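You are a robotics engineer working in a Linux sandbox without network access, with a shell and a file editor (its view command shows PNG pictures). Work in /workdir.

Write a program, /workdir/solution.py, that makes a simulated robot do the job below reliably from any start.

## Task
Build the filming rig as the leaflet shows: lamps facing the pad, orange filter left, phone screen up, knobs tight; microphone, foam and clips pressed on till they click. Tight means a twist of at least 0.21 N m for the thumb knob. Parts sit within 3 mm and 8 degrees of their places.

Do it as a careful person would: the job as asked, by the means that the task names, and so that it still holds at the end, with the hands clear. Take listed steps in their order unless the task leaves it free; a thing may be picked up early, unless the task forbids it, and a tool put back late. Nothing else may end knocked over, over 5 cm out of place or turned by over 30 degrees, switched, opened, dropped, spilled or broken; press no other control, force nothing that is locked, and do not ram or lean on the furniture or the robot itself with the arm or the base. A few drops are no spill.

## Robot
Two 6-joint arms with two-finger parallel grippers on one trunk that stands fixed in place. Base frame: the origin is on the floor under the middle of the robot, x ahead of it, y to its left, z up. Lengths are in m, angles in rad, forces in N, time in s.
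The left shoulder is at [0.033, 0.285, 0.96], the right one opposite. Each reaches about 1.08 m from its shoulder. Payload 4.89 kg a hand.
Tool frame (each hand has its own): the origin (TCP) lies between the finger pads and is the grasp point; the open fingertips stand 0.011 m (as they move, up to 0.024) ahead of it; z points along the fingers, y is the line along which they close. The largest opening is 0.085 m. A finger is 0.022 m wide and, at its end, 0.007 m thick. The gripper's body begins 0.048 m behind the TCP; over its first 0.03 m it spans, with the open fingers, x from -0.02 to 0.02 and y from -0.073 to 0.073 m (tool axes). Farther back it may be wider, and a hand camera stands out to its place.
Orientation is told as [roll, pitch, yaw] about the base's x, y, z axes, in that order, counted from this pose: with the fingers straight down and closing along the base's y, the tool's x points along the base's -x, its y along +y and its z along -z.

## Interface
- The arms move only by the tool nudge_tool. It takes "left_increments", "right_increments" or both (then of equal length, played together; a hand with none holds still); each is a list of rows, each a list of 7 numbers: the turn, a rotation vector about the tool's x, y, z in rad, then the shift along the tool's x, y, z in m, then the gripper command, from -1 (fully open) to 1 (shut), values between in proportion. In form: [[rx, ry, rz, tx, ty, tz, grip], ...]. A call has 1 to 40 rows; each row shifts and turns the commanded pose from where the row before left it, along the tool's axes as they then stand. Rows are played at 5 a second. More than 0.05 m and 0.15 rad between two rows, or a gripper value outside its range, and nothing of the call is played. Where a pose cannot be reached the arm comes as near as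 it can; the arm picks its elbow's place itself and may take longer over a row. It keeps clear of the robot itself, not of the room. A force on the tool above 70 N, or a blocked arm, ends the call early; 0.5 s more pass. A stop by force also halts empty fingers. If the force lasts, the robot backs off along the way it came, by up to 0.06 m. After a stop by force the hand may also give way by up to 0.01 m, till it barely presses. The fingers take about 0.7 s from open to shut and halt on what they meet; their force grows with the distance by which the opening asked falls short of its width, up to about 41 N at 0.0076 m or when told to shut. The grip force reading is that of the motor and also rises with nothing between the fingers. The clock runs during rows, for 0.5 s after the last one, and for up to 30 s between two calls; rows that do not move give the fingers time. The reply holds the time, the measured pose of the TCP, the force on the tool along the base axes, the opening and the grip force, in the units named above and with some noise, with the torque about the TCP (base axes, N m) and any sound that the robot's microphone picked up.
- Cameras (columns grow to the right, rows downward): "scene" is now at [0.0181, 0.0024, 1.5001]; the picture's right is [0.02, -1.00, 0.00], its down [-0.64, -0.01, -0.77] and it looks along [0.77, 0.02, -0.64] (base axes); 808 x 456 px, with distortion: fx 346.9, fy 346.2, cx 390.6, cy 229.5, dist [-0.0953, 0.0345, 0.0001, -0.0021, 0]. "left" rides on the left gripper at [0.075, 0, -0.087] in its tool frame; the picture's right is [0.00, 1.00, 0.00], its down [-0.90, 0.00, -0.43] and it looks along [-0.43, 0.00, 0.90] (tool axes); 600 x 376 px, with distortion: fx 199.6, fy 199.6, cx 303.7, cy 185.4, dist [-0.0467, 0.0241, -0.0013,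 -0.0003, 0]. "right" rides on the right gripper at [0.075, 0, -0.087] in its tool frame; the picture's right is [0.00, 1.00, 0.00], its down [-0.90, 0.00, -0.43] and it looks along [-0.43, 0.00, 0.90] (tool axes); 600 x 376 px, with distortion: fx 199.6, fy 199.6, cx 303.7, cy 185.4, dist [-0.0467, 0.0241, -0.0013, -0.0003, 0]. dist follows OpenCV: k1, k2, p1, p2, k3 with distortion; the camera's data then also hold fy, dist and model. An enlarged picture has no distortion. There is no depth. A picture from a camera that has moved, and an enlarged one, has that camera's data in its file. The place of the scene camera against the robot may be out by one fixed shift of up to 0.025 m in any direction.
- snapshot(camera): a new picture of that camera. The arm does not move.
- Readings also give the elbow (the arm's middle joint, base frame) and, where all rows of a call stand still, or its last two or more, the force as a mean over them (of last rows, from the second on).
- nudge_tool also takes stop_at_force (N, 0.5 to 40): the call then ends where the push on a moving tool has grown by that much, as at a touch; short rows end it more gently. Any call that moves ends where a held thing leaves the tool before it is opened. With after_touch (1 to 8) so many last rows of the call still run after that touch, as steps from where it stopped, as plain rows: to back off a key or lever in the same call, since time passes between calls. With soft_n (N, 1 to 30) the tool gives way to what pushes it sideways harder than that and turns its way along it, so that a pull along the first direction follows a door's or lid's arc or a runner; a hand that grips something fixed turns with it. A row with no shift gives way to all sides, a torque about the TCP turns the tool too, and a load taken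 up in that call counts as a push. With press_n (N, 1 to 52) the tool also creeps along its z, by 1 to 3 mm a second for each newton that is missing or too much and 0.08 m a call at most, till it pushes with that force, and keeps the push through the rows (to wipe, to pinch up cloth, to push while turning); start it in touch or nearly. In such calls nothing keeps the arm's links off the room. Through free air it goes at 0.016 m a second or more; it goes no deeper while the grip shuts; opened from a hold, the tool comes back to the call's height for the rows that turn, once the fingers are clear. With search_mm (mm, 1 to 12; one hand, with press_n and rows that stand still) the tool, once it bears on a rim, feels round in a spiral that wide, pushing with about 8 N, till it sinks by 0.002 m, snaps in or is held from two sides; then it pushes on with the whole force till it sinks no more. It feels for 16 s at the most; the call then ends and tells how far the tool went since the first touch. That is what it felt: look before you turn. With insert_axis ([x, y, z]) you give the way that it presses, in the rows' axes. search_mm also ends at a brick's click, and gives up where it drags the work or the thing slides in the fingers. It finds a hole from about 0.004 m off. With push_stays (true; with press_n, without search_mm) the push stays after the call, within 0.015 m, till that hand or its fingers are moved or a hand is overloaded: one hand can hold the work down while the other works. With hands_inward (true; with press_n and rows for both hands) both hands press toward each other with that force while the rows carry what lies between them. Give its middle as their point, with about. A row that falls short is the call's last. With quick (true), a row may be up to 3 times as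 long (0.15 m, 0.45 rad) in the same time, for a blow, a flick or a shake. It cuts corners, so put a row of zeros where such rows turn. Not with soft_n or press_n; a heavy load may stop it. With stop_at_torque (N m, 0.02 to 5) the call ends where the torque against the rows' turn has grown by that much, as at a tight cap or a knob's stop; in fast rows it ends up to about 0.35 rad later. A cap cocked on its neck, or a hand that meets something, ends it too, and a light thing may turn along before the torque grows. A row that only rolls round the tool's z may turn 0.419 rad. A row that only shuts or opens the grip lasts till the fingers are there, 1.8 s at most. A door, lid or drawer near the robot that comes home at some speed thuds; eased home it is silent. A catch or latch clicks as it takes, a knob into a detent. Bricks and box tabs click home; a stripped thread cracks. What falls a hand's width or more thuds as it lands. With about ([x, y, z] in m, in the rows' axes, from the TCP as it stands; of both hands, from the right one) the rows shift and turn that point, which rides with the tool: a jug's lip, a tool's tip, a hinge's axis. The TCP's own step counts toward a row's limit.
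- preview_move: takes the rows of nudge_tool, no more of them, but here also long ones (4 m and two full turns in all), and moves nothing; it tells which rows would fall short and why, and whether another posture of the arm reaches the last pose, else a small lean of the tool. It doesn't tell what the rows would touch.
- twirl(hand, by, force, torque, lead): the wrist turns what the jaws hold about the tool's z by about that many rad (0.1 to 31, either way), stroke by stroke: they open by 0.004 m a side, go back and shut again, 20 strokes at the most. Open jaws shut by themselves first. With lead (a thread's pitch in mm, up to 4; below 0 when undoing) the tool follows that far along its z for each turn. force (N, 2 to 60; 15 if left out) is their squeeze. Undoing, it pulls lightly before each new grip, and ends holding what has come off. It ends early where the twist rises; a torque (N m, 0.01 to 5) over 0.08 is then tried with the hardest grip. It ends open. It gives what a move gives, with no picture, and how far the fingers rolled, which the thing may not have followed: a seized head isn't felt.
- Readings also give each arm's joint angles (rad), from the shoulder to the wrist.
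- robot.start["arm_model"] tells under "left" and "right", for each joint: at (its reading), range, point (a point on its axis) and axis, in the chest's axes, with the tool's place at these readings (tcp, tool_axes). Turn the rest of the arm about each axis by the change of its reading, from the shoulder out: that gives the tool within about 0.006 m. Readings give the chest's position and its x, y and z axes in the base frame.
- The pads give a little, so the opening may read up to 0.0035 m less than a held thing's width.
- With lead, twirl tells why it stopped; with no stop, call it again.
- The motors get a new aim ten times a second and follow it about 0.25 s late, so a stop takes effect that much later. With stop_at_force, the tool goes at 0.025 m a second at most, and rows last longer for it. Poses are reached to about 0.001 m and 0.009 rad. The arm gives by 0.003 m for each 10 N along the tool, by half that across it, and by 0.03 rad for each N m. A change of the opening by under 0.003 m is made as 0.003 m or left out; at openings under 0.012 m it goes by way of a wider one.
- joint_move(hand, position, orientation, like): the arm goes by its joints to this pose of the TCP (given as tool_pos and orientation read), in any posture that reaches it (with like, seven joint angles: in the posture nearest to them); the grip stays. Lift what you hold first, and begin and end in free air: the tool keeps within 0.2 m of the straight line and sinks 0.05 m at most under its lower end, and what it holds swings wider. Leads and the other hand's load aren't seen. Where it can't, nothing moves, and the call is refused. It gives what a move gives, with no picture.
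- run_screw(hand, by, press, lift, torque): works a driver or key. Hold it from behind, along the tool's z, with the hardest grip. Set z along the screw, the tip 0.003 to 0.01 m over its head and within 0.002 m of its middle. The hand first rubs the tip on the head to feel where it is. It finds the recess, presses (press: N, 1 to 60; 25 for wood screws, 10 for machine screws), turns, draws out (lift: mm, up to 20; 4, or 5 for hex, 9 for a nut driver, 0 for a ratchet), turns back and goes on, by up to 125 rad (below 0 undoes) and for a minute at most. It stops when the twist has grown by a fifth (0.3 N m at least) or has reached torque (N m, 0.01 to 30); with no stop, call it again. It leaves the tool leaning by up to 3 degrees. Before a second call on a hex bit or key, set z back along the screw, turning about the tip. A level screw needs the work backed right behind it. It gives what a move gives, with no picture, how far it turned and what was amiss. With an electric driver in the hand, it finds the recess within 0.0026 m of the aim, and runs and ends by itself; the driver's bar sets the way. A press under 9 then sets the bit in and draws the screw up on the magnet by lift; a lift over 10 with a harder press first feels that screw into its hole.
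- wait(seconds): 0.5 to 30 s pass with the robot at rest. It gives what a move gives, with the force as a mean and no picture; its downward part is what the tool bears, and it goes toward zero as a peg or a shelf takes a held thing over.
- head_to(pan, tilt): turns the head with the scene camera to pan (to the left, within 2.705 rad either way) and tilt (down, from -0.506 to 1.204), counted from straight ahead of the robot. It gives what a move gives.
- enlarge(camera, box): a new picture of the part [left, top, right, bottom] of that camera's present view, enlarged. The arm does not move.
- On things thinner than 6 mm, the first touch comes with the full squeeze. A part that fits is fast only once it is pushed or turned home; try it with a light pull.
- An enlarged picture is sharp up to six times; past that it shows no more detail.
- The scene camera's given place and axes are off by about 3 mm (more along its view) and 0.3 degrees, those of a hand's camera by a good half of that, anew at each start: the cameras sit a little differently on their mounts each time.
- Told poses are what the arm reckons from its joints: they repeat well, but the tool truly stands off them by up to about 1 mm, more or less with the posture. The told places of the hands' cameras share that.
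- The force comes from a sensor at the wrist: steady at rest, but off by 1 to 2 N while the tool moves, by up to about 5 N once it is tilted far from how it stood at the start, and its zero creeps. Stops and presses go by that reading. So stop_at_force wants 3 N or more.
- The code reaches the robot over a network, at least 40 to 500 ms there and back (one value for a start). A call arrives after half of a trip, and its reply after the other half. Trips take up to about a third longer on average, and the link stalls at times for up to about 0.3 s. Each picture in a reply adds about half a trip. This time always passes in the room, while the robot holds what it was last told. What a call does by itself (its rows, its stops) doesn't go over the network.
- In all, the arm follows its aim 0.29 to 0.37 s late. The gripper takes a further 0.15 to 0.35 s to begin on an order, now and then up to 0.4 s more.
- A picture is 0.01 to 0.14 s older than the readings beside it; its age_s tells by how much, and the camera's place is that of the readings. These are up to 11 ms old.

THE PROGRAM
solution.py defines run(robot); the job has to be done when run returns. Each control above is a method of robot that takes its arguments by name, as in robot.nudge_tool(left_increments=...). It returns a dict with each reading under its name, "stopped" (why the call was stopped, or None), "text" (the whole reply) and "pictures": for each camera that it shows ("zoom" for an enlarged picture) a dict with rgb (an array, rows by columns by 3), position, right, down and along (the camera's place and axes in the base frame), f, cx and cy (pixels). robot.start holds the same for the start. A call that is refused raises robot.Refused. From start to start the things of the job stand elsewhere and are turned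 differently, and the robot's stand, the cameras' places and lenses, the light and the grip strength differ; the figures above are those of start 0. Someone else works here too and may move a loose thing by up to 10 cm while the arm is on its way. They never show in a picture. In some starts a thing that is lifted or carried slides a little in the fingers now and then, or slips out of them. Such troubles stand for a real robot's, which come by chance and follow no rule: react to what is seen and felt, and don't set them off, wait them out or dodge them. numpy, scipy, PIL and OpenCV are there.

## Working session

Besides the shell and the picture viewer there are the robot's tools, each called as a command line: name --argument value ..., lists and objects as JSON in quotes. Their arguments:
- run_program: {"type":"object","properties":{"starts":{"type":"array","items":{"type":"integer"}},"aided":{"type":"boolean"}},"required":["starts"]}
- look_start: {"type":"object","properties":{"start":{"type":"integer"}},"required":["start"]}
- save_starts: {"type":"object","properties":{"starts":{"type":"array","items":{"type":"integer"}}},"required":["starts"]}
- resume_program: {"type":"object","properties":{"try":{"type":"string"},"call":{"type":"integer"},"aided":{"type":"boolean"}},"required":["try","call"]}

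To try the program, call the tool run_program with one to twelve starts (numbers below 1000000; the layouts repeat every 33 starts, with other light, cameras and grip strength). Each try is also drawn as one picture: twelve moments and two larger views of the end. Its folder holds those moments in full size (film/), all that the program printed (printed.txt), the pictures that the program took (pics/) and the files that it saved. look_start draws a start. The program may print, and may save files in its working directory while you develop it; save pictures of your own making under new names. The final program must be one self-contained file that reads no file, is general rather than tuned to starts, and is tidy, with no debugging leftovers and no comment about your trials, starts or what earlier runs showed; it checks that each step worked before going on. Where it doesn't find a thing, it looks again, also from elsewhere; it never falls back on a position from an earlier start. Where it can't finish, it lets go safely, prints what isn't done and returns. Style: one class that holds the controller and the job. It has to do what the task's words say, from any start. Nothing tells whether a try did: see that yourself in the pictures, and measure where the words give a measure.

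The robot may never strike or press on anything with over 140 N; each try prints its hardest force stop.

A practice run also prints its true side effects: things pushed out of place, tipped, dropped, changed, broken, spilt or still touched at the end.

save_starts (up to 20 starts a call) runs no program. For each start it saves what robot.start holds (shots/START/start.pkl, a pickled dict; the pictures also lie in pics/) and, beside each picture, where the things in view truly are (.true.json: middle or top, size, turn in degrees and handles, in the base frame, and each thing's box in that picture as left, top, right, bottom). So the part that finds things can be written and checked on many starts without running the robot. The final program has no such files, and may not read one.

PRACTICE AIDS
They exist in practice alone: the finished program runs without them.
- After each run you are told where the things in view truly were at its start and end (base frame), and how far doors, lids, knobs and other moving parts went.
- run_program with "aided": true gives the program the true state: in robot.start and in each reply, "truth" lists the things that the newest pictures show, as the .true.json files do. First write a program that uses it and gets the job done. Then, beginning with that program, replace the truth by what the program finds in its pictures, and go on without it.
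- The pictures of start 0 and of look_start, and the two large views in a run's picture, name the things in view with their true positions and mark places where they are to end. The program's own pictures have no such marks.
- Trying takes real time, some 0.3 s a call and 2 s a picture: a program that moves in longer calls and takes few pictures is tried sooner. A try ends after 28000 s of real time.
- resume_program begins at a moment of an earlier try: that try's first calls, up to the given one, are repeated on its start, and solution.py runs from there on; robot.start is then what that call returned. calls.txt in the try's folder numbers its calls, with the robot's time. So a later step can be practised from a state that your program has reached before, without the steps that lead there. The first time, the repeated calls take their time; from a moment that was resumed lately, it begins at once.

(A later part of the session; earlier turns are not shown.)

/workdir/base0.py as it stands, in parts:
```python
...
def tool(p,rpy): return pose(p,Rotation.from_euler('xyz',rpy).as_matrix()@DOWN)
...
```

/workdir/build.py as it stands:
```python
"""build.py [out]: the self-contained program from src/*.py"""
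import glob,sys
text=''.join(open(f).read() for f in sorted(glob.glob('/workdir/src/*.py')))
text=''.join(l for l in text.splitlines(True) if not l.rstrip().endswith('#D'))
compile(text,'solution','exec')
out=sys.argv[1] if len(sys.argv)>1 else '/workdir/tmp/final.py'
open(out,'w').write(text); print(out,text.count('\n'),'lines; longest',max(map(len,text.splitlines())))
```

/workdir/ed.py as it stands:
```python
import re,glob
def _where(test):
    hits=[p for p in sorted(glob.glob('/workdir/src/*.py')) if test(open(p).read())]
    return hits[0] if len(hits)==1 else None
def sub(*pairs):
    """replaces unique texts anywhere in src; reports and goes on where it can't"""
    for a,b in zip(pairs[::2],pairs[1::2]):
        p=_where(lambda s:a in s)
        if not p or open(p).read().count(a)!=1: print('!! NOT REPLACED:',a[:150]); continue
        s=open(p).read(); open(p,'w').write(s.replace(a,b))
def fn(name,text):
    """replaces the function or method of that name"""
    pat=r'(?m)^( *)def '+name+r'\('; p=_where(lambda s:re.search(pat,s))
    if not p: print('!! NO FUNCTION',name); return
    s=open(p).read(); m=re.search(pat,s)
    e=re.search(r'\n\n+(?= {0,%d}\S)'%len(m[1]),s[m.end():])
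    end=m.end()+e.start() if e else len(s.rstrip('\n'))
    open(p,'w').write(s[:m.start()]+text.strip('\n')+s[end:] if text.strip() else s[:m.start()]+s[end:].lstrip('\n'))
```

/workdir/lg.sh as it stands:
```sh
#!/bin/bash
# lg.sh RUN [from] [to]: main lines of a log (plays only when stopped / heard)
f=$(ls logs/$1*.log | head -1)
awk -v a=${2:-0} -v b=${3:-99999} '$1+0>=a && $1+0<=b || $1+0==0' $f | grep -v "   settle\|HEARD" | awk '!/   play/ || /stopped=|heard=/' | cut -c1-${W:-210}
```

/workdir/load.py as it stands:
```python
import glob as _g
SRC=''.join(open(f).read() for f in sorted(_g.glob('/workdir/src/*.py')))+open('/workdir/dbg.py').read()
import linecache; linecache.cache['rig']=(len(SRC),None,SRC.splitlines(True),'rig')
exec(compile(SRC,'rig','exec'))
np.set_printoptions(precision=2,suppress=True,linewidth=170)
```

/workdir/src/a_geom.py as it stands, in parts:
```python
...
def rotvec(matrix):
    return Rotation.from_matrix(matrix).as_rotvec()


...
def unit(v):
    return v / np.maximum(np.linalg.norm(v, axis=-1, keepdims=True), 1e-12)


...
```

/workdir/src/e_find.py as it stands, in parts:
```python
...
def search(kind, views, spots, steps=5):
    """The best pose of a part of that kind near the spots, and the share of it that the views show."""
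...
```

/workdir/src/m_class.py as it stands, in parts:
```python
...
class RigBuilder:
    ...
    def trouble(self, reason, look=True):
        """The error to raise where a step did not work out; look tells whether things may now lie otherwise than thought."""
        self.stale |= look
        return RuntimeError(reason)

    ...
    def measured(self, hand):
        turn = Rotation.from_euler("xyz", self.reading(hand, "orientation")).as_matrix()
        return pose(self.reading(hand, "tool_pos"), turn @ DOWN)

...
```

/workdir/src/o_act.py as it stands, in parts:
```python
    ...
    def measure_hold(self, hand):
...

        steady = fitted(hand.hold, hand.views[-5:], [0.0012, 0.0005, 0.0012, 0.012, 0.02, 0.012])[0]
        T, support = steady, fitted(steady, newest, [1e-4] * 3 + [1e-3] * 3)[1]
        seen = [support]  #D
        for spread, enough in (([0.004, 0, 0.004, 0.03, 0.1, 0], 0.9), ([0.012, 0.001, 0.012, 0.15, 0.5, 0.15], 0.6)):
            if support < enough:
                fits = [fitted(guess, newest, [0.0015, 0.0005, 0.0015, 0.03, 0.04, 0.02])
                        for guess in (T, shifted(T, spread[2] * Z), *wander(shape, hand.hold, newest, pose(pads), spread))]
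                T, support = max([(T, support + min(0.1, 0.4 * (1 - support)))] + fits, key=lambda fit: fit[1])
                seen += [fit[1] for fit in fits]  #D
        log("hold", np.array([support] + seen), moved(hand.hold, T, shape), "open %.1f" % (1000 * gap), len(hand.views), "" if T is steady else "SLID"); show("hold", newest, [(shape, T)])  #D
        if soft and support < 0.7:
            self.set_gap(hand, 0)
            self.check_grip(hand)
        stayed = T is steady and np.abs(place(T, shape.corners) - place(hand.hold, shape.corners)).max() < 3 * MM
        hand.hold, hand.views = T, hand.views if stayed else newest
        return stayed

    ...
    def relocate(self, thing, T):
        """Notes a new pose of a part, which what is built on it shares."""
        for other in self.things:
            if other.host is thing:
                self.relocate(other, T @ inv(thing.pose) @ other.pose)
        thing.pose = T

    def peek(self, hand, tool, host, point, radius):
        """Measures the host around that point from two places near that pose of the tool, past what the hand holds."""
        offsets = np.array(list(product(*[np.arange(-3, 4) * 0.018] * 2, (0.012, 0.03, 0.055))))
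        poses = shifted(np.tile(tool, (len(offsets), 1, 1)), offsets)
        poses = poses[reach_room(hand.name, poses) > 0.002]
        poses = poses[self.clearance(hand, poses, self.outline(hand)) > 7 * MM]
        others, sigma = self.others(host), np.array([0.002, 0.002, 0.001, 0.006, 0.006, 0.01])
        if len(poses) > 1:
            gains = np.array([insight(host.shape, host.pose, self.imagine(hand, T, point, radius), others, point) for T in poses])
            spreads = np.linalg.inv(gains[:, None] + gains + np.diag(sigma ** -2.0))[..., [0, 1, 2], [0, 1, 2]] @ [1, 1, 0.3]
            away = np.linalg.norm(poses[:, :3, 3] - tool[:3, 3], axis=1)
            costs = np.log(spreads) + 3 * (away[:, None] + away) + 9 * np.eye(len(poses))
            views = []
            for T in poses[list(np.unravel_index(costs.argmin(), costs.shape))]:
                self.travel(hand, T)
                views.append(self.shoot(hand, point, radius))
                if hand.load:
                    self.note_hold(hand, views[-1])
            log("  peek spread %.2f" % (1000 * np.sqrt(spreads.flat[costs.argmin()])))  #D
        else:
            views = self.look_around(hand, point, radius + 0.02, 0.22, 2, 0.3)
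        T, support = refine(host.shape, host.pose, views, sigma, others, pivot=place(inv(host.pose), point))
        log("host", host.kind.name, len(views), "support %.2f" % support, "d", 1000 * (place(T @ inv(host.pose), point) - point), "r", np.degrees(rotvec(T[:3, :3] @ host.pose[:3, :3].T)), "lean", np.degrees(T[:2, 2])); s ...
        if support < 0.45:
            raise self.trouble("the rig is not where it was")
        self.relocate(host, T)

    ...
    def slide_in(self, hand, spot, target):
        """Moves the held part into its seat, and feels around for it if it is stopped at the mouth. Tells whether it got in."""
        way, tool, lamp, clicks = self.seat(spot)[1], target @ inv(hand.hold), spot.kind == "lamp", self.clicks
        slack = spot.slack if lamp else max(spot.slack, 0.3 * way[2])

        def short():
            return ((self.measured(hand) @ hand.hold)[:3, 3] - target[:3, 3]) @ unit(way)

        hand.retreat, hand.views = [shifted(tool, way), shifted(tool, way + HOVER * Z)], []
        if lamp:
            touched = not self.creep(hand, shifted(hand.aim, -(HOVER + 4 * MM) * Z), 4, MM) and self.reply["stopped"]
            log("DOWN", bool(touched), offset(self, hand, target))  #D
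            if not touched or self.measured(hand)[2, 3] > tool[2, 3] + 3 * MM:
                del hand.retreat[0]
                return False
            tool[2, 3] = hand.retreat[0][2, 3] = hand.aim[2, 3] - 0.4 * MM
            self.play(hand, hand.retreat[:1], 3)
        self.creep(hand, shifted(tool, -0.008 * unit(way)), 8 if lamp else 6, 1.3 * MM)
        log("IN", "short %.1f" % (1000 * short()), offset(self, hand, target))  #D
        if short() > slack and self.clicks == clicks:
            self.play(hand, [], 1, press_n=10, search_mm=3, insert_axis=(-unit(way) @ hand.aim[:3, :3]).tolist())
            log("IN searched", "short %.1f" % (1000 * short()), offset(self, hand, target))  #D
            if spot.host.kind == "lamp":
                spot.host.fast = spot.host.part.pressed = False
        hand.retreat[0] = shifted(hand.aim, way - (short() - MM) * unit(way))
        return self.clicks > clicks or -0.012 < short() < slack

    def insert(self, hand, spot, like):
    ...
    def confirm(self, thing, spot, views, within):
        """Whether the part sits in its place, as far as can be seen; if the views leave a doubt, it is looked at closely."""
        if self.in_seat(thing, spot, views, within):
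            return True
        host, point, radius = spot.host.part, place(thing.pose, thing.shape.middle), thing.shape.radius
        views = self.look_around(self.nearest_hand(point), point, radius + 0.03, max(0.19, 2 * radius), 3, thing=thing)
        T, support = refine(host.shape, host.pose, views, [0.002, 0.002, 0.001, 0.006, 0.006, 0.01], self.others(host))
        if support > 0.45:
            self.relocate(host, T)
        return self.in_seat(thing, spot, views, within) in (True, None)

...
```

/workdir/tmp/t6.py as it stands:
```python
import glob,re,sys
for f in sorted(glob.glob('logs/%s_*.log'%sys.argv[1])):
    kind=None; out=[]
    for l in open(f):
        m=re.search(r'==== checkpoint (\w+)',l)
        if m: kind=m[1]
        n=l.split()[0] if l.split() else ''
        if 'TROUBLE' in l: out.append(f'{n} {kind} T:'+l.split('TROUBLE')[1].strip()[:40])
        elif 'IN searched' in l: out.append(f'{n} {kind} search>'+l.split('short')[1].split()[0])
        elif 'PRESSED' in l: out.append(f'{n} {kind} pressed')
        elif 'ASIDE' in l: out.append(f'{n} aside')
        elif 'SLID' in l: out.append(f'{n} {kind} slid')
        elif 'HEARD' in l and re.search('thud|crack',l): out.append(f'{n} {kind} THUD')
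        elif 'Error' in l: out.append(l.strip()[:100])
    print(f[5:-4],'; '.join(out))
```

```bash
cd /workdir; export OMP_NUM_THREADS=1 PYTHONPATH=.:$PYTHONPATH; cat > tmp/e.py <<'EOF'
from ed import *
sub('''                T, support = max([(T, support + min(0.1, 0.4 * (1 - support)))] + fits, key=lambda fit: fit[1])
''','''                T, support = max([(T, support + min(0.1, 0.4 * (1 - support)))] + fits,
                                 key=lambda fit: fit[1] - 0.35 * np.linalg.norm(rotvec(fit[0][:3, :3] @ T[:3, :3].T)))
''',
'''        if support < 0.45:
            return None if''','''        if support < 0.58:
            return None if''',
'''        if support < 0.45:
            raise self.trouble("the rig is''','''        if support < 0.55:
            raise self.trouble("the rig is''',
'''        if support > 0.45:
            self.relocate(host, T)''','''        if support > 0.55:
            self.relocate(host, T)''',
'''        return self.clicks > clicks or -0.012 < short() < slack
''','''        astray = np.linalg.norm(np.cross((self.measured(hand) @ hand.hold - target)[:3, 3], unit(way)))
        return self.clicks > clicks or -0.012 < short() < slack and astray < (3 if lamp else 6) * MM
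''')
EOF
python tmp/e.py; grep -h "IN searched" logs/0[23]*.log | sed 's/F .*//' | awk '{print}' | python -c "
import sys,re,numpy as np
for l in sys.stdin:
    m=re.search(r'short (\S+) off \[(.*?)\] r \[(.*?)\]',l); s=float(m[1]); o=np.array(m[2].split(),float); r=np.array(m[3].split(),float)
    a=np.sqrt(max(o@o-s*s,0))
    if (a>2.8 or np.abs(r).max()>3) and s<8: print(l.strip())
" | tail -30;  W=220 ./lg.sh 037_start165 478 560 | grep -v -e told -e recheck -e RESULT| cut -c1-220 | head -40; W=220 ./lg.sh 037_start165 735 800 | grep -v -e told -e recheck -e RESULT| cut -c1-220 | head -40
```

```text
990  2486 IN searched short 2.8 off [0.3 0.5 2.8] r [-0.3 -4.9 -0.2]
1133  2801 IN searched short 7.1 off [1.6 3.3 7.1] r [ 0.2 -0.1  0.6]
1170  2885 IN searched short 7.5 off [2.1 3.1 7.5] r [0.  0.4 0.5]
1180  2908 IN searched short 7.7 off [1.7 2.5 7.7] r [-0.2 -0.1 -0.5]
87   268 IN searched short 0.4 off [0.1 3.6 0.4] r [-0.7  0.6  0.4]
89   275 IN searched short 0.3 off [0.  3.8 0.3] r [-0.5 -0.   0.5]
325   780 IN searched short -0.4 off [ 4.5  1.8 -0.4] r [1.  0.3 0. ]
850  2123 IN searched short 2.0 off [-1.4  3.   2. ] r [-0.4 -0.7  0.9]
346   778 IN searched short -0.7 off [-0.3  3.9 -0.7] r [ 0.1 -0.1 -0.1]
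408   932 IN searched short -0.8 off [ 3.3  2.8 -0.8] r [ 0.5 -0.1  0.1]
751  1797 IN searched short 2.6 off [-1.7  2.6  2.6] r [-0.8  3.   0.7]
850  1996 IN searched short 1.5 off [1.7 4.5 1.5] r [-0.5  0.9 -0.7]
211   526 IN searched short -1.4 off [-1.2 -6.3 -1.4] r [-0.  -0.7  0.2]
307   758 IN searched short -1.2 off [ 2.8  1.5 -1.2] r [ 0.6  0.5 -0.1]
95   252 IN searched short 0.4 off [2.7 2.3 0.4] r [-0.7  0.1 -0. ]
354   834 IN searched short -0.7 off [ 3.   0.3 -0.7] r [-0.5  0.1 -0. ]
275   683 IN searched short -0.4 off [ 1.5  2.7 -0.4] r [-0.4 -0.7 -0.2]
97   295 IN searched short 0.9 off [0.7 2.9 0.9] r [-0.3  1.7  0.4]
425  1149 IN searched short -1.7 off [ 1.6  3.6 -1.7] r [-0.3 -2.9 -0.1]
98   252 IN searched short 0.8 off [-1.8  3.2  0.8] r [-0.8  0.   0.4]
334   763 IN searched short -0.9 off [ 5.2  0.1 -0.9] r [ 0.5 -1.9 -0. ]
311   777 IN searched short -0.8 off [ 4.4 -2.1 -0.8] r [0.  0.5 1.3]
312   728 IN searched short -0.8 off [ 1.8  3.2 -0.8] r [ 0.9  0.3 -1.9]
697  1744 IN searched short 6.4 off [ 2.7 -1.2  6.4] r [ 0.1  0.3 -2.4]
736  1843 IN searched short 6.5 off [ 2.3 -2.2  6.5] r [ 0.6  0.2 -0.7]
339   966 IN searched short 0.2 off [0.8 3.  0.2] r [ 0.8  0.9 -0.4]
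107   286 IN searched short -0.4 off [ 2.8 -2.5 -0.4] r [ 0.2 -1.1  0. ]
823  2076 IN searched short 4.8 off [-3.2  0.8  4.8] r [-0.4  0.3  0.6]
88   264 IN searched short 0.0 off [-2.  2.  0.] r [-0.9  0.8 -1.9]
152   427 IN searched short 0.1 off [-0.2  0.1  6.2] r [7.3 1.9 2.1]
   0     0 ==== checkpoint base real 25 cpu 9 MB 187
 478  1212   borne 0.33 turned 38.19
 479  1214 ==== checkpoint knob real 728 cpu 108 MB 368
 484  1229 inspect knob support 0.98 of [0.98 0.98] [0.77 0.76] d [0.6 0.2 0.9] r [-0.5  0.  -0.1] at [ 817. -127.  758.] up [-0.   -0.01  1.  ] low 748.8
 484  1229 PLAN right knob 0.32 right True tilt [0.49 0.16] w 31.80
 487  1238 pick knob right gap 51.8 support 0.98 d [0.1 0.7 0. ] r [-0.1  0.   0. ]
 492  1249 TROUBLE the fingers did not close on it 
 492  1249 ==== checkpoint knob real 740 cpu 110 MB 368
 497  1263 inspect knob support 0.54 of [0.6  0.54 0.61 0.57 0.65 0.56 0.56] [0. 0. 0. 0. 0. 0. 0.] d [-8.8 -4.6 -5.3] r [ 0.6 -0.1 -2.8] at [ 809. -131.  753.] up [0. 0. 1.] low 743.6
 497  1263 TROUBLE it is not where it was 
 497  1263 ==== checkpoint knob real 767 cpu 129 MB 368
 528  1346 rig [0.86 0.87] d [-0.2  0.1  0.7] r [0.  0.  0.1]
 532  1385 base 0.86 d [-0.  -0.2 -0.1] r [ 0.  -0.  -0.2] at [824.  54. 760.] up [0. 0. 1.] low 740.2
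 539  1401   shares [0.21 0.31 0.26 0.27 0.27 0.26 0.33 0.33 0.33 0.32 0.78 0.78 0.  ] [0.06 0.31 0.26 0.27 0.27 0.26 0.33 0.33 0.33 0.32 0.78 0.78 0.  ]
 539  1401 stock knob at [ 756. -140.  757.] up [-0.  0.  1.] low 748.2 d [-61.  -14.1  -0.6] r [  0.3   0.7 142.6]
 543  1437 inspect knob support 0.99 of [0.99 0.99] [0.87 0.86] d [ 0.9 -0.1  1. ] r [-0.4  0.3 -0.1] at [ 757. -140.  758.] up [-0.    0.01  1.  ] low 749.1
 543  1437 PLAN right knob 0.40 right True tilt [0.49 0.22] w 31.80
 546  1444 pick knob right gap 51.8 support 1.00 d [-0.  -0.1 -0. ] r [ 0. -0. -0.]
 551  1453 hold [1. 1.] d [-0.4  0.   0.3] r [-0.   0.1  0. ] open 30.8 1 
 555  1463   peek spread 0.61
 555  1463 host upright 2 support 0.94 d [1.03 0.13 0.21] r [0.19 0.12 0.23] lean [0.19 0.01]
 557  1465 hold [1. 1.] d [-0.4  0.   0.4] r [-0.  -0.2  0. ] open 30.8 4 
   0     0 ==== checkpoint base real 25 cpu 9 MB 187
 735  1919 inspect clip support 0.95 of [0.58 0.65 0.95 0.76 0.76] [0.42 0.52 0.91 0.63 0.66] d [-0.5 -2.5 -0.2] r [25.3 -2.6  1.6] at [811. 206. 752.] up [-0.48  0.02 -0.87] low 739.7
 735  1919 PLAN left clip 4.93 left False tilt [45.99 15.  ] w 71.00
 738  1927 pick clip left gap 85.0 support 0.99 d [ 0.1 -0.6 -0.2] r [ 0.1 -0.1  0.3]
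 743  1937 hold [0.98 0.98] d [-0.3 -0.2  0.3] r [ 0.2 -0.5 -0.1] open 71.3 1 
 746  1947 hold [0.9  0.78 0.79 0.64 0.9  0.77 0.82] d [ 1.1 -0.   0.1] r [ 0.1 -7.7 -0. ] open 71.3 2 SLID
 748  1953    play left 18 {'stop_at_force': 4} miss [-0.1  0.2  3.9] [-0.1 -0.2  0.2] F [-0.9  0.6  1.7] open 71.3 stopped=stopped in row 16 (left hand): FORCE
 748  1953 PUT off [-0.8 -0.1 -0.1] r [-0.2  0.   0.3] F [-0.9  0.6  1.7]
 754  1964 inspect clip support 0.84 of [0.84 0.82] [0.77 0.76] d [-0.  -0.3 -1. ] r [ 0.6 -0.  -0.5] at [715. 269. 756.] up [-1.   -0.   -0.01] low 747.7
 754  1964 PLAN left clip 2.27 left True tilt [60.58 30.02] w 71.00
 756  1969 TROUBLE the arm was held up on its way 
 756  1969 ==== checkpoint clip real 1244 cpu 226 MB 428
 788  2033 rig [0.81 0.8 ] d [-0.4  0.2  0.4] r [ 0.   0.2 -0. ]
 792  2073 base 0.76 d [0.4 0.3 0.1] r [-0.   0.  -0.2] at [825.  54. 760.] up [0. 0. 1.] low 740.1
```

```bash
cd /workdir; export OMP_NUM_THREADS=1 PYTHONPATH=.:$PYTHONPATH; cat > tmp/e.py <<'EOF'
from ed import *
sub('''        astray = np.linalg.norm(np.cross((self.measured(hand) @ hand.hold - target)[:3, 3], unit(way)))
        return self.clicks > clicks or -0.012 < short() < slack and astray < (3 if lamp else 6) * MM
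''','''        on_top = lamp and self.measured(hand)[2, 3] > tool[2, 3] + 3 * MM
        return self.clicks > clicks or -0.012 < short() < slack and not on_top
''')
EOF
python tmp/e.py; awk '$1>=753 && $1<=758' logs/037_start165.log | cut -c1-400; cat runs/037_start165/calls.txt | sed -n 755,758p | cut -c1-300; W=220 ./lg.sh 037_start173 510 530 | grep -v -e told | cut -c1-220 | head;  W=220 ./lg.sh 037_start173 672 700 | grep -v -e told | cut -c1-220 | head -20;  W=220 ./lg.sh 037_start174 632 660 | grep -v -e told | cut -c1-220 | head -20
```

```text
 753  1964    play left 19 {} miss [0.  0.1 0.1] [-0.1 -0.   0.2] F [-1.9  0.5  2.4] open 85.1 
 754  1964   told [ 0.75 -0.91 -0.29] [-0.07 -0.02 -0.08]
 754  1964 inspect clip support 0.84 of [0.84 0.82] [0.77 0.76] d [-0.  -0.3 -1. ] r [ 0.6 -0.  -0.5] at [715. 269. 756.] up [-1.   -0.   -0.01] low 747.7
 754  1964 PLAN left clip 2.27 left True tilt [60.58 30.02] w 71.00
 755  1967    play left 1 {} miss [0.  0.1 0.1] [-0.1 -0.   0.2] F [-2.   0.6  2.3] open 85.1 
 756  1969    play left 15 {} miss [-6.7  0.2 66.2] [-1.2  6.1 -3.5] F [-2.7  1.4  3.1] open 85.1 
 756  1969 TROUBLE the arm was held up on its way 
 756  1969 ==== checkpoint clip real 1244 cpu 226 MB 428
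 757  1975    play left 26 {} miss [ 0.5 -1.1  1.2] [ 0.4 -0.1 -0. ] F [-0.5  0.6  0.8] open 85.1 
 758  1979    play right 14 {} miss [0.2 0.8 0.3] [ 0.  -0.1 -0. ] F [0.7 0.7 0.2] open 85.1 
755 1966.7 s nudge_tool
756 1969.3 s nudge_tool
757 1975.4 s nudge_tool
758 1979.0 s nudge_tool
   0     0 ==== checkpoint base real 24 cpu 9 MB 187
 511  1272   stroke done 21.8 True [0.   0.13 0.16 0.22 0.28 0.32 0.34] open 32.0
 512  1274   borne 0.33 turned 38.20
 513  1276 ==== checkpoint knob real 751 cpu 106 MB 368
 517  1286 inspect knob support 1.00 of [1. 1.] [0.87 0.88] d [-0.8 -0.4  0.2] r [ 0.1  0.2 12.3] at [735. 314. 757.] up [-0.  0.  1.] low 748.2
 517  1286 PLAN right knob 0.21 left True tilt [0.22 0.57] w 31.80
 520  1297 pick knob left gap 51.8 support 0.39 d [0.3 0.7 0. ] r [-0.  0.  0.]
 520  1297 TROUBLE it is not where it was 
 520  1297 ==== checkpoint knob real 761 cpu 108 MB 368
   0     0 ==== checkpoint base real 24 cpu 9 MB 187
 676  1788 hold [0.93 0.89 0.89 0.87 0.88 0.89 0.89] d [-1.4  0.  -0.2] r [ 0.   0.3 -0. ] open 56.0 1 
 678  1793 hold [0.94 0.89 0.89 0.9  0.89 0.9  0.85] d [-0.2 -0.   0. ] r [-0.  0.  0.] open 56.0 2 
 680  1799 PUT off [ 0.3 -0.  -3.5] r [ 0.2 -0.2 -0.3] F [ 1.4  0.2 -0.3]
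 682  1802 TROUBLE it has to be gripped anew 
 682  1802 ==== checkpoint phone real 1127 cpu 201 MB 426
 686  1811 inspect phone support 0.90 of [0.9  0.89 0.91 0.89] [0.84 0.83 0.63 0.84] d [-0.  -0.7 -5.3] r [-0.3  0.4  0.4] at [ 640. -411.  744.] up [-0.   -0.01  1.  ] low 739.0
 686  1811 PLAN phone 2.01 right True tilt [0.41 0.25] w 56.00
 690  1823   peek spread 0.34
 690  1823 host bridge 2 support 0.93 d [ 0.13 -0.14 -0.1 ] r [ 0.03  0.   -0.  ] lean [-0.16  0.16]
 693  1830 pick phone right gap 76.0 support 0.97 d [ 0.1 -0.  -0.2] r [-0.   0.1  0. ]
 699  1842 hold [0.93 0.89 0.89 0.89 0.89 0.9  0.89] d [0.4 0.  0.4] r [-0.  -0.3  0. ] open 56.0 1 
   0     0 ==== checkpoint base real 28 cpu 10 MB 187
 632  1614   peek spread 0.32
 632  1614 host bridge 2 support 0.94 d [-0.11 -0.3  -0.53] r [ 0.12 -0.04 -0.09] lean [-0.04 -0.19]
 635  1622 pick phone right gap 76.0 support 0.93 d [ 0.7 -0.  -0.3] r [-0.  -0.   0.1]
 642  1635 hold [0.93 0.88 0.88 0.88 0.88 0.88 0.87] d [0.2 0.1 0.2] r [-0.  0.  0.] open 56.0 1 
 644  1641 hold [0.94 0.86 0.84 0.81 0.94 0.53 0.85] d [-0.1  0.2 -1.3] r [-2.6 -1.  -0.5] open 56.0 2 SLID
 646  1648 hold [0.97 0.89 0.93 0.97 0.88 0.94 0.94] d [ 1.  -0.3  1.8] r [0.4 0.8 0.3] open 56.0 2 SLID
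 648  1654 PUT off [-0.2 -0.4 -3. ] r [-0.1  0.1  0. ] F [-0.8  1.8 -1.1]
 650  1658 TROUBLE it has to be gripped anew 
 650  1658 ==== checkpoint phone real 958 cpu 124 MB 368
 654  1666 inspect phone support 0.86 of [0.6  0.83 0.88 0.86] [0.45 0.75 0.58 0.77] d [ 1.2 -0.5 -8.6] r [-1.2 -0.4 -0.1] at [ 637. -455.  743.] up [-0.    0.03  1.  ] low 738.0
 654  1666 PLAN phone 1.96 right True tilt [1.85 0.2 ] w 56.00
 658  1677   peek spread 0.32
 658  1677 host bridge 2 support 0.95 d [ 0.05 -0.09  0.01] r [ 0.03 -0.09 -0.12] lean [-0.13 -0.22]
```

```bash
cd /workdir && export OMP_NUM_THREADS=1 PYTHONPATH=.:$PYTHONPATH && ls && python build.py && wc -l tmp/final.py && python tmp/unused.py; awk 'length>130' tmp/final.py | wc -l; cat solution.py
```

```text
__pycache__
base0.py
build.py
caltest.py
data
dbg.py
dev.py
devsolution.py
ed.py
findtest.py
lg.sh
load.py
logs
measure.py
mont.py
padfit.py
pics
plain.py
plantest.py
runs
shots
showfit.py
sm.py
solution.py
src
src_bak_017
src_bak_019
src_bak_020
src_bak_021
src_bak_022
src_bak_024
src_bak_026
src_bak_027
src_bak_029
src_bak_031
src_bak_036
start0
tmp
tones.py
tri.py
util.py
zooms.py
/workdir/tmp/final.py 2209 lines; longest 130
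2209 tmp/final.py
meth __init__
fn run
arg window self
arg aloft self
arg seat self
undefined []
0
import os
os.environ['OMP_NUM_THREADS']=os.environ['OPENBLAS_NUM_THREADS']='1'
import sys; sys.path.insert(0,'/workdir')
from load import run
```

run_program --starts '[175,177,178,179,180,181,182,183]'

```text
start 175: the program ran to its end; ended at 2227 s after 933 calls; force stops 0; side effects: none; picture: runs/038_start175/film.png
truly, at the start (base frame, m): rig base middle [0.758, 0.077, 0.76], turned 24.0 degrees; linen stage pad middle [0.868, 0.367, 0.754], turned -88.0 degrees; shoe lamp middle [0.702, 0.285, 0.772], turned -117.0 degrees; lamp battery middle [0.667, 0.37, 0.767], turned 33.0 degrees; orange lamp filter middle [0.745, 0.35, 0.774], turned -90.0 degrees; rig upright middle [0.9, 0.265, 0.834], turned -90.0 degrees; shoe lamp middle [0.595, -0.065, 0.76], turned -142.0 degrees; lamp battery middle [0.681, -0.189, 0.767], turned -69.0 degrees; blue lamp filter middle [0.745, -0.23, 0.774], turned -90.0 degrees; rig upright middle [0.9, -0.145, 0.834], turned -90.0 degrees; phone bridge middle [0.78, 0.464, 0.764], turned 0.0 degrees; phone middle [0.73, -0.335, 0.76], turned 0.0 degrees; microphone middle [0.89, -0.335, 0.792], turned -90.0 degrees; foam windshield middle [0.942, -0.101, 0.761], turned -102.0 degrees; thumb knob middle [0.765, 0.263, 0.757], turned -57.0 degrees; phone clip middle [0.836, 0.268, 0.757], turned 38.0 degrees
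truly, at the end (base frame, m): rig base middle [0.758, 0.077, 0.76], turned 24.0 degrees; linen stage pad middle [0.762, 0.067, 0.756], turned -156.0 degrees; shoe lamp middle [0.856, 0.066, 0.774], turned -156.0 degrees; lamp battery middle [0.861, 0.069, 0.794], turned -157.0 degrees; orange lamp filter middle [0.711, 0.002, 0.788], turned -156.0 degrees; rig upright middle [0.846, 0.149, 0.836], turned -68.0 degrees; shoe lamp middle [0.7, -0.003, 0.774], turned 24.0 degrees; lamp battery middle [0.694, -0.005, 0.794], turned -156.0 degrees; blue lamp filter middle [0.844, 0.061, 0.788], turned -156.0 degrees; rig upright middle [0.646, 0.06, 0.836], turned 23.0 degrees; phone bridge middle [0.747, 0.104, 0.906], turned -156.0 degrees; phone middle [0.746, 0.104, 0.912], turned 24.0 degrees; microphone middle [0.783, 0.158, 0.794], turned -167.0 degrees; foam windshield middle [0.783, 0.158, 0.837], turned -11.0 degrees; thumb knob middle [0.846, 0.149, 0.917], turned 132.0 degrees; phone clip middle [0.783, 0.12, 0.913], turned 24.0 degrees
The rig is built.

start 177: the program ran to its end; ended at 2199 s after 940 calls; force stops 0; side effects: none; picture: runs/038_start177/film.png
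truly, at the start (base frame, m): rig base middle [0.822, 0.007, 0.76], turned 3.0 degrees; linen stage pad middle [0.935, 0.308, 0.754], turned -86.0 degrees; shoe lamp middle [0.749, 0.188, 0.772], turned 172.0 degrees; lamp battery middle [0.911, 0.229, 0.767], turned -17.0 degrees; orange lamp filter middle [0.813, 0.287, 0.774], turned -88.0 degrees; rig upright middle [0.97, 0.207, 0.834], turned -88.0 degrees; shoe lamp middle [0.689, -0.203, 0.772], turned -143.0 degrees; lamp battery middle [0.94, -0.176, 0.767], turned -87.0 degrees; blue lamp filter middle [0.79, -0.279, 0.774], turned -99.0 degrees; rig upright middle [0.956, -0.218, 0.834], turned -99.0 degrees; phone bridge middle [0.807, 0.391, 0.761], turned -21.0 degrees; phone middle [0.759, -0.38, 0.76], turned -9.0 degrees; microphone middle [0.917, -0.405, 0.792], turned -99.0 degrees; foam windshield middle [0.922, -0.265, 0.765], turned -106.0 degrees; thumb knob middle [0.828, 0.181, 0.757], turned -119.0 degrees; phone clip middle [0.906, 0.174, 0.757], turned 94.0 degrees
truly, at the end (base frame, m): rig base middle [0.822, 0.007, 0.76], turned 3.0 degrees; linen stage pad middle [0.823, -0.003, 0.756], turned -177.0 degrees; shoe lamp middle [0.91, -0.037, 0.774], turned -177.0 degrees; lamp battery middle [0.734, -0.048, 0.794], turned -176.0 degrees; orange lamp filter middle [0.752, -0.046, 0.788], turned -177.0 degrees; rig upright middle [0.931, 0.044, 0.836], turned -88.0 degrees; shoe lamp middle [0.74, -0.047, 0.774], turned 3.0 degrees; lamp battery middle [0.916, -0.037, 0.794], turned 4.0 degrees; blue lamp filter middle [0.898, -0.038, 0.788], turned 3.0 degrees; rig upright middle [0.711, 0.031, 0.836], turned 92.0 degrees; phone bridge middle [0.82, 0.038, 0.906], turned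 3.0 degrees; phone middle [0.821, 0.038, 0.912], turned -177.0 degrees; microphone middle [0.873, 0.074, 0.794], turned -87.0 degrees; foam windshield middle [0.873, 0.074, 0.837], turned -73.0 degrees; thumb knob middle [0.931, 0.043, 0.917], turned 90.0 degrees; phone clip middle [0.86, 0.04, 0.913], turned -176.0 degrees
The rig is built.

start 178: the program ran to its end; ended at 1927 s after 806 calls; force stops 0; side effects: none; picture: runs/038_start178/film.png
truly, at the start (base frame, m): rig base middle [0.787, -0.035, 0.76], turned -156.0 degrees; linen stage pad middle [0.881, 0.271, 0.754], turned -89.0 degrees; shoe lamp middle [0.663, 0.213, 0.772], turned 48.0 degrees; lamp battery middle [0.904, 0.133, 0.767], turned -130.0 degrees; orange lamp filter middle [0.758, 0.257, 0.774], turned -91.0 degrees; rig upright middle [0.911, 0.169, 0.834], turned -91.0 degrees; shoe lamp middle [0.674, -0.216, 0.772], turned -49.0 degrees; lamp battery middle [0.881, -0.308, 0.767], turned -103.0 degrees; blue lamp filter middle [0.747, -0.315, 0.774], turned -94.0 degrees; rig upright middle [0.907, -0.24, 0.834], turned -94.0 degrees; phone bridge middle [0.709, 0.386, 0.754], turned 36.0 degrees; phone middle [0.725, -0.419, 0.76], turned -4.0 degrees; microphone middle [0.885, -0.429, 0.792], turned -94.0 degrees; foam windshield middle [0.872, -0.473, 0.765], turned 7.0 degrees; thumb knob middle [0.763, 0.198, 0.757], turned -1.0 degrees; phone clip middle [0.831, 0.175, 0.757], turned -1.0 degrees
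truly, at the end (base frame, m): rig base middle [0.787, -0.035, 0.76], turned -156.0 degrees; linen stage pad middle [0.783, -0.025, 0.756], turned 24.0 degrees; shoe lamp middle [0.844, 0.046, 0.774], turned -156.0 degrees; lamp battery middle [0.85, 0.049, 0.794], turned -156.0 degrees; orange lamp filter middle [0.834, 0.041, 0.788], turned 25.0 degrees; rig upright middle [0.699, -0.107, 0.836], turned -157.0 degrees; shoe lamp middle [0.69, -0.024, 0.774], turned 24.0 degrees; lamp battery middle [0.684, -0.027, 0.794], turned -156.0 degrees; blue lamp filter middle [0.701, -0.019, 0.788], turned -155.0 degrees; rig upright middle [0.9, -0.016, 0.836], turned -157.0 degrees; phone bridge middle [0.799, -0.062, 0.906], turned 24.0 degrees; phone middle [0.799, -0.062, 0.912], turned 24.0 degrees; microphone middle [0.764, -0.116, 0.794], turned 97.0 degrees; foam windshield middle [0.764, -0.116, 0.837], turned -148.0 degrees; thumb knob middle [0.9, -0.016, 0.917], turned -88.0 degrees; phone clip middle [0.763, -0.078, 0.913], turned 25.0 degrees
The rig is built.

start 179: the program ran to its end; ended at 1865 s after 780 calls; force stops 0; side effects: none; picture: runs/038_start179/film.png
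truly, at the start (base frame, m): rig base middle [0.846, 0.063, 0.76], turned -89.0 degrees; linen stage pad middle [0.929, 0.36, 0.754], turned -89.0 degrees; shoe lamp middle [0.736, 0.29, 0.772], turned -99.0 degrees; lamp battery middle [0.658, 0.351, 0.745], turned 128.0 degrees; orange lamp filter middle [0.806, 0.345, 0.774], turned -91.0 degrees; rig upright middle [0.959, 0.257, 0.834], turned -91.0 degrees; shoe lamp middle [0.679, -0.202, 0.772], turned 115.0 degrees; lamp battery middle [0.897, -0.416, 0.745], turned 75.0 degrees; blue lamp filter middle [0.795, -0.23, 0.774], turned -90.0 degrees; rig upright middle [0.95, -0.145, 0.834], turned -90.0 degrees; phone bridge middle [0.876, 0.439, 0.761], turned 4.0 degrees; phone middle [0.78, -0.335, 0.76], turned 0.0 degrees; microphone middle [0.94, -0.335, 0.792], turned -90.0 degrees; foam windshield middle [0.943, -0.189, 0.765], turned -173.0 degrees; thumb knob middle [0.873, 0.273, 0.757], turned 71.0 degrees; phone clip middle [0.667, 0.256, 0.748], turned -10.0 degrees
truly, at the end (base frame, m): rig base middle [0.846, 0.063, 0.76], turned -89.0 degrees; linen stage pad middle [0.836, 0.062, 0.756], turned -89.0 degrees; shoe lamp middle [0.795, 0.147, 0.774], turned -89.0 degrees; lamp battery middle [0.795, 0.153, 0.794], turned -89.0 degrees; orange lamp filter middle [0.795, 0.135, 0.788], turned 91.0 degrees; rig upright middle [0.874, 0.173, 0.836], turned 179.0 degrees; shoe lamp middle [0.797, -0.023, 0.774], turned 90.0 degrees; lamp battery middle [0.797, -0.029, 0.794], turned -90.0 degrees; blue lamp filter middle [0.797, -0.011, 0.788], turned -90.0 degrees; rig upright middle [0.877, -0.047, 0.836], turned -90.0 degrees; phone bridge middle [0.876, 0.063, 0.906], turned 91.0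 degrees; phone middle [0.876, 0.063, 0.912], turned -89.0 degrees; microphone middle [0.911, 0.009, 0.794], turned 1.0 degrees; foam windshield middle [0.911, 0.009, 0.837], turned 126.0 degrees; thumb knob middle [0.874, 0.173, 0.917], turned 68.0 degrees; phone clip middle [0.875, 0.103, 0.913], turned -89.0 degrees
The rig is built.

start 180: the program ran to its end; ended at 2032 s after 817 calls; force stops 0; side effects: none; picture: runs/038_start180/film.png
truly, at the start (base frame, m): rig base middle [0.798, 0.137, 0.76], turned 175.0 degrees; linen stage pad middle [0.862, 0.456, 0.754], turned -84.0 degrees; shoe lamp middle [0.648, 0.325, 0.772], turned 147.0 degrees; lamp battery middle [0.635, 0.435, 0.767], turned 135.0 degrees; orange lamp filter middle [0.74, 0.431, 0.774], turned -86.0 degrees; rig upright middle [0.9, 0.356, 0.834], turned -86.0 degrees; shoe lamp middle [0.67, -0.128, 0.772], turned 121.0 degrees; lamp battery middle [0.76, -0.096, 0.767], turned -83.0 degrees; blue lamp filter middle [0.76, -0.141, 0.774], turned -87.0 degrees; rig upright middle [0.91, -0.047, 0.834], turned -87.0 degrees; phone bridge middle [0.705, 0.538, 0.754], turned -173.0 degrees; phone middle [0.751, -0.246, 0.76], turned 3.0 degrees; microphone middle [0.911, -0.237, 0.792], turned -87.0 degrees; foam windshield middle [0.676, -0.057, 0.765], turned 135.0 degrees; thumb knob middle [0.734, 0.342, 0.757], turned 34.0 degrees; phone clip middle [0.807, 0.331, 0.753], turned -18.0 degrees
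truly, at the end (base frame, m): rig base middle [0.789, 0.155, 0.76], turned 176.0 degrees; linen stage pad middle [0.79, 0.166, 0.756], turned -4.0 degrees; shoe lamp middle [0.707, 0.21, 0.774], turned -3.0 degrees; lamp battery middle [0.7, 0.21, 0.794], turned -3.0 degrees; orange lamp filter middle [0.865, 0.2, 0.788], turned 177.0 degrees; rig upright middle [0.896, 0.118, 0.836], turned -95.0 degrees; shoe lamp middle [0.877, 0.199, 0.774], turned 176.0 degrees; lamp battery middle [0.883, 0.199, 0.794], turned -4.0 degrees; blue lamp filter middle [0.718, 0.21, 0.788], turned 177.0 degrees; rig upright middle [0.677, 0.133, 0.836], turned -5.0 degrees; phone bridge middle [0.787, 0.125, 0.906], turned 176.0 degrees; phone middle [0.787, 0.126, 0.912], turned 176.0 degrees; microphone middle [0.73, 0.095, 0.794], turned 87.0 degrees; foam windshield middle [0.73, 0.095, 0.837], turned -46.0 degrees; thumb knob middle [0.677, 0.133, 0.917], turned -8.0 degrees; phone clip middle [0.827, 0.123, 0.913], turned 176.0 degrees
The rig is built.

start 181: the program ran to its end; ended at 1939 s after 741 calls; force stops 0; side effects: none; picture: runs/038_start181/film.png
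truly, at the start (base frame, m): rig base middle [0.765, 0.008, 0.76], turned -85.0 degrees; linen stage pad middle [0.872, 0.321, 0.754], turned -91.0 degrees; shoe lamp middle [0.624, 0.204, 0.773], turned 61.0 degrees; lamp battery middle [0.865, 0.244, 0.767], turned 145.0 degrees; orange lamp filter middle [0.748, 0.31, 0.774], turned -93.0 degrees; rig upright middle [0.899, 0.218, 0.834], turned -93.0 degrees; shoe lamp middle [0.693, -0.194, 0.772], turned -169.0 degrees; lamp battery middle [0.853, -0.239, 0.767], turned 32.0 degrees; blue lamp filter middle [0.745, -0.28, 0.774], turned -90.0 degrees; rig upright middle [0.9, -0.195, 0.834], turned -90.0 degrees; phone bridge middle [0.721, 0.371, 0.754], turned 180.0 degrees; phone middle [0.73, -0.385, 0.76], turned 0.0 degrees; microphone middle [0.89, -0.385, 0.792], turned -90.0 degrees; foam windshield middle [0.727, -0.318, 0.765], turned -49.0 degrees; thumb knob middle [0.717, 0.238, 0.757], turned 0.0 degrees; phone clip middle [0.8, 0.216, 0.757], turned 6.0 degrees
truly, at the end (base frame, m): rig base middle [0.765, 0.008, 0.76], turned -85.0 degrees; linen stage pad middle [0.755, 0.007, 0.756], turned 95.0 degrees; shoe lamp middle [0.708, 0.088, 0.774], turned -85.0 degrees; lamp battery middle [0.708, 0.094, 0.794], turned -85.0 degrees; orange lamp filter middle [0.709, 0.076, 0.788], turned 95.0 degrees; rig upright middle [0.785, 0.12, 0.836], turned -177.0 degrees; shoe lamp middle [0.723, -0.081, 0.774], turned 95.0 degrees; lamp battery middle [0.724, -0.087, 0.794], turned 94.0 degrees; blue lamp filter middle [0.722, -0.069, 0.788], turned -85.0 degrees; rig upright middle [0.805, -0.099, 0.836], turned -86.0 degrees; phone bridge middle [0.795, 0.01, 0.906], turned 95.0 degrees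; phone middle [0.795, 0.01, 0.912], turned -85.0 degrees; microphone middle [0.834, -0.042, 0.794], turned -146.0 degrees; foam windshield middle [0.834, -0.042, 0.837], turned -91.0 degrees; thumb knob middle [0.785, 0.12, 0.917], turned -129.0 degrees; phone clip middle [0.791, 0.05, 0.913], turned -85.0 degrees
The rig is built.

start 182: the program ran to its end; ended at 1872 s after 718 calls; force stops 0; side effects: none; picture: runs/038_start182/film.png
truly, at the start (base frame, m): rig base middle [0.81, 0.06, 0.76], turned -90.0 degrees; linen stage pad middle [0.891, 0.379, 0.754], turned -91.0 degrees; shoe lamp middle [0.668, 0.332, 0.772], turned 90.0 degrees; lamp battery middle [0.64, 0.223, 0.759], turned 6.0 degrees; orange lamp filter middle [0.767, 0.369, 0.774], turned -93.0 degrees; rig upright middle [0.917, 0.276, 0.834], turned -93.0 degrees; shoe lamp middle [0.665, -0.208, 0.772], turned -7.0 degrees; lamp battery middle [0.726, -0.423, 0.745], turned -29.0 degrees; blue lamp filter middle [0.745, -0.23, 0.774], turned -90.0 degrees; rig upright middle [0.9, -0.145, 0.834], turned -90.0 degrees; phone bridge middle [0.74, 0.503, 0.754], turned -141.0 degrees; phone middle [0.73, -0.335, 0.76], turned 0.0 degrees; microphone middle [0.89, -0.335, 0.792], turned -90.0 degrees; foam windshield middle [0.638, -0.268, 0.765], turned 109.0 degrees; thumb knob middle [0.741, 0.258, 0.757], turned -159.0 degrees; phone clip middle [0.926, 0.224, 0.748], turned 98.0 degrees
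truly, at the end (base frame, m): rig base middle [0.81, 0.06, 0.76], turned -90.0 degrees; linen stage pad middle [0.8, 0.06, 0.756], turned -90.0 degrees; shoe lamp middle [0.76, 0.145, 0.774], turned -90.0 degrees; lamp battery middle [0.761, 0.151, 0.794], turned 90.0 degrees; orange lamp filter middle [0.761, 0.133, 0.788], turned 90.0 degrees; rig upright middle [0.84, 0.17, 0.836], turned 178.0 degrees; shoe lamp middle [0.76, -0.025, 0.774], turned 90.0 degrees; lamp battery middle [0.76, -0.031, 0.794], turned 89.0 degrees; blue lamp filter middle [0.761, -0.013, 0.788], turned -90.0 degrees; rig upright middle [0.84, -0.05, 0.836], turned -92.0 degrees; phone bridge middle [0.84, 0.059, 0.906], turned 90.0 degrees; phone middle [0.84, 0.059, 0.912], turned 91.0 degrees; microphone middle [0.874, 0.005, 0.794], turned -38.0 degrees; foam windshield middle [0.874, 0.005, 0.837], turned -23.0 degrees; thumb knob middle [0.84, 0.17, 0.917], turned 151.0 degrees; phone clip middle [0.84, 0.099, 0.913], turned -90.0 degrees
The rig is built.

start 183: the program ran to its end; ended at 2371 s after 848 calls; force stops 0; side effects: none; picture: runs/038_start183/film.png
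truly, at the start (base frame, m): rig base middle [0.815, 0.182, 0.76], turned 171.0 degrees; linen stage pad middle [0.942, 0.441, 0.754], turned 95.0 degrees; shoe lamp middle [0.703, 0.34, 0.772], turned 104.0 degrees; lamp battery middle [0.928, 0.286, 0.753], turned 168.0 degrees; orange lamp filter middle [0.795, 0.45, 0.774], turned -90.0 degrees; rig upright middle [0.95, 0.365, 0.834], turned -90.0 degrees; shoe lamp middle [0.703, -0.064, 0.772], turned -163.0 degrees; lamp battery middle [0.915, -0.28, 0.767], turned -33.0 degrees; blue lamp filter middle [0.801, -0.142, 0.774], turned -86.0 degrees; rig upright middle [0.949, -0.045, 0.834], turned -86.0 degrees; phone bridge middle [0.9, 0.577, 0.761], turned -175.0 degrees; phone middle [0.794, -0.248, 0.76], turned 4.0 degrees; microphone middle [0.954, -0.235, 0.792], turned -86.0 degrees; foam windshield middle [0.723, -0.151, 0.765], turned 77.0 degrees; thumb knob middle [0.805, 0.344, 0.757], turned 169.0 degrees; phone clip middle [0.718, 0.489, 0.757], turned -89.0 degrees
truly, at the end (base frame, m): rig base middle [0.815, 0.182, 0.76], turned 171.0 degrees; linen stage pad middle [0.817, 0.192, 0.756], turned 171.0 degrees; shoe lamp middle [0.739, 0.244, 0.774], turned -9.0 degrees; lamp battery middle [0.913, 0.218, 0.794], turned -8.0 degrees; orange lamp filter middle [0.895, 0.22, 0.788], turned 172.0 degrees; rig upright middle [0.92, 0.136, 0.836], turned -100.0 degrees; shoe lamp middle [0.907, 0.218, 0.774], turned 171.0 degrees; lamp battery middle [0.732, 0.245, 0.794], turned -9.0 degrees; blue lamp filter middle [0.751, 0.242, 0.788], turned 171.0 degrees; rig upright middle [0.702, 0.169, 0.836], turned -10.0 degrees; phone bridge middle [0.811, 0.154, 0.906], turned 171.0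 degrees; phone middle [0.81, 0.154, 0.912], turned -9.0 degrees; microphone middle [0.751, 0.127, 0.794], turned 82.0 degrees; foam windshield middle [0.751, 0.127, 0.837], turned -111.0 degrees; thumb knob middle [0.92, 0.136, 0.917], turned -30.0 degrees; phone clip middle [0.85, 0.147, 0.913], turned 171.0 degrees
The rig is built.
```

```bash
cd /workdir && export OMP_NUM_THREADS=1 PYTHONPATH=.:$PYTHONPATH && python tmp/t6.py 038
```

```text
038_start175 127 foam slid; 197 lamp T:it slipped out of the fingers; 379 orange slid; 483 bridge T:it slipped out of the fingers; 784 phone T:it slipped out of the fingers
038_start177 
038_start178 
038_start179 
038_start180 61 base T:the rig is not where it was; 98 pad slid; 311 orange slid; 373 upright slid; 755 clip slid
038_start181 131 lamp T:it is not where it was; 185 lamp slid
038_start182 79 microphone slid
038_start183 97 microphone search>0.2; 430 knob T:it is not where it was
```

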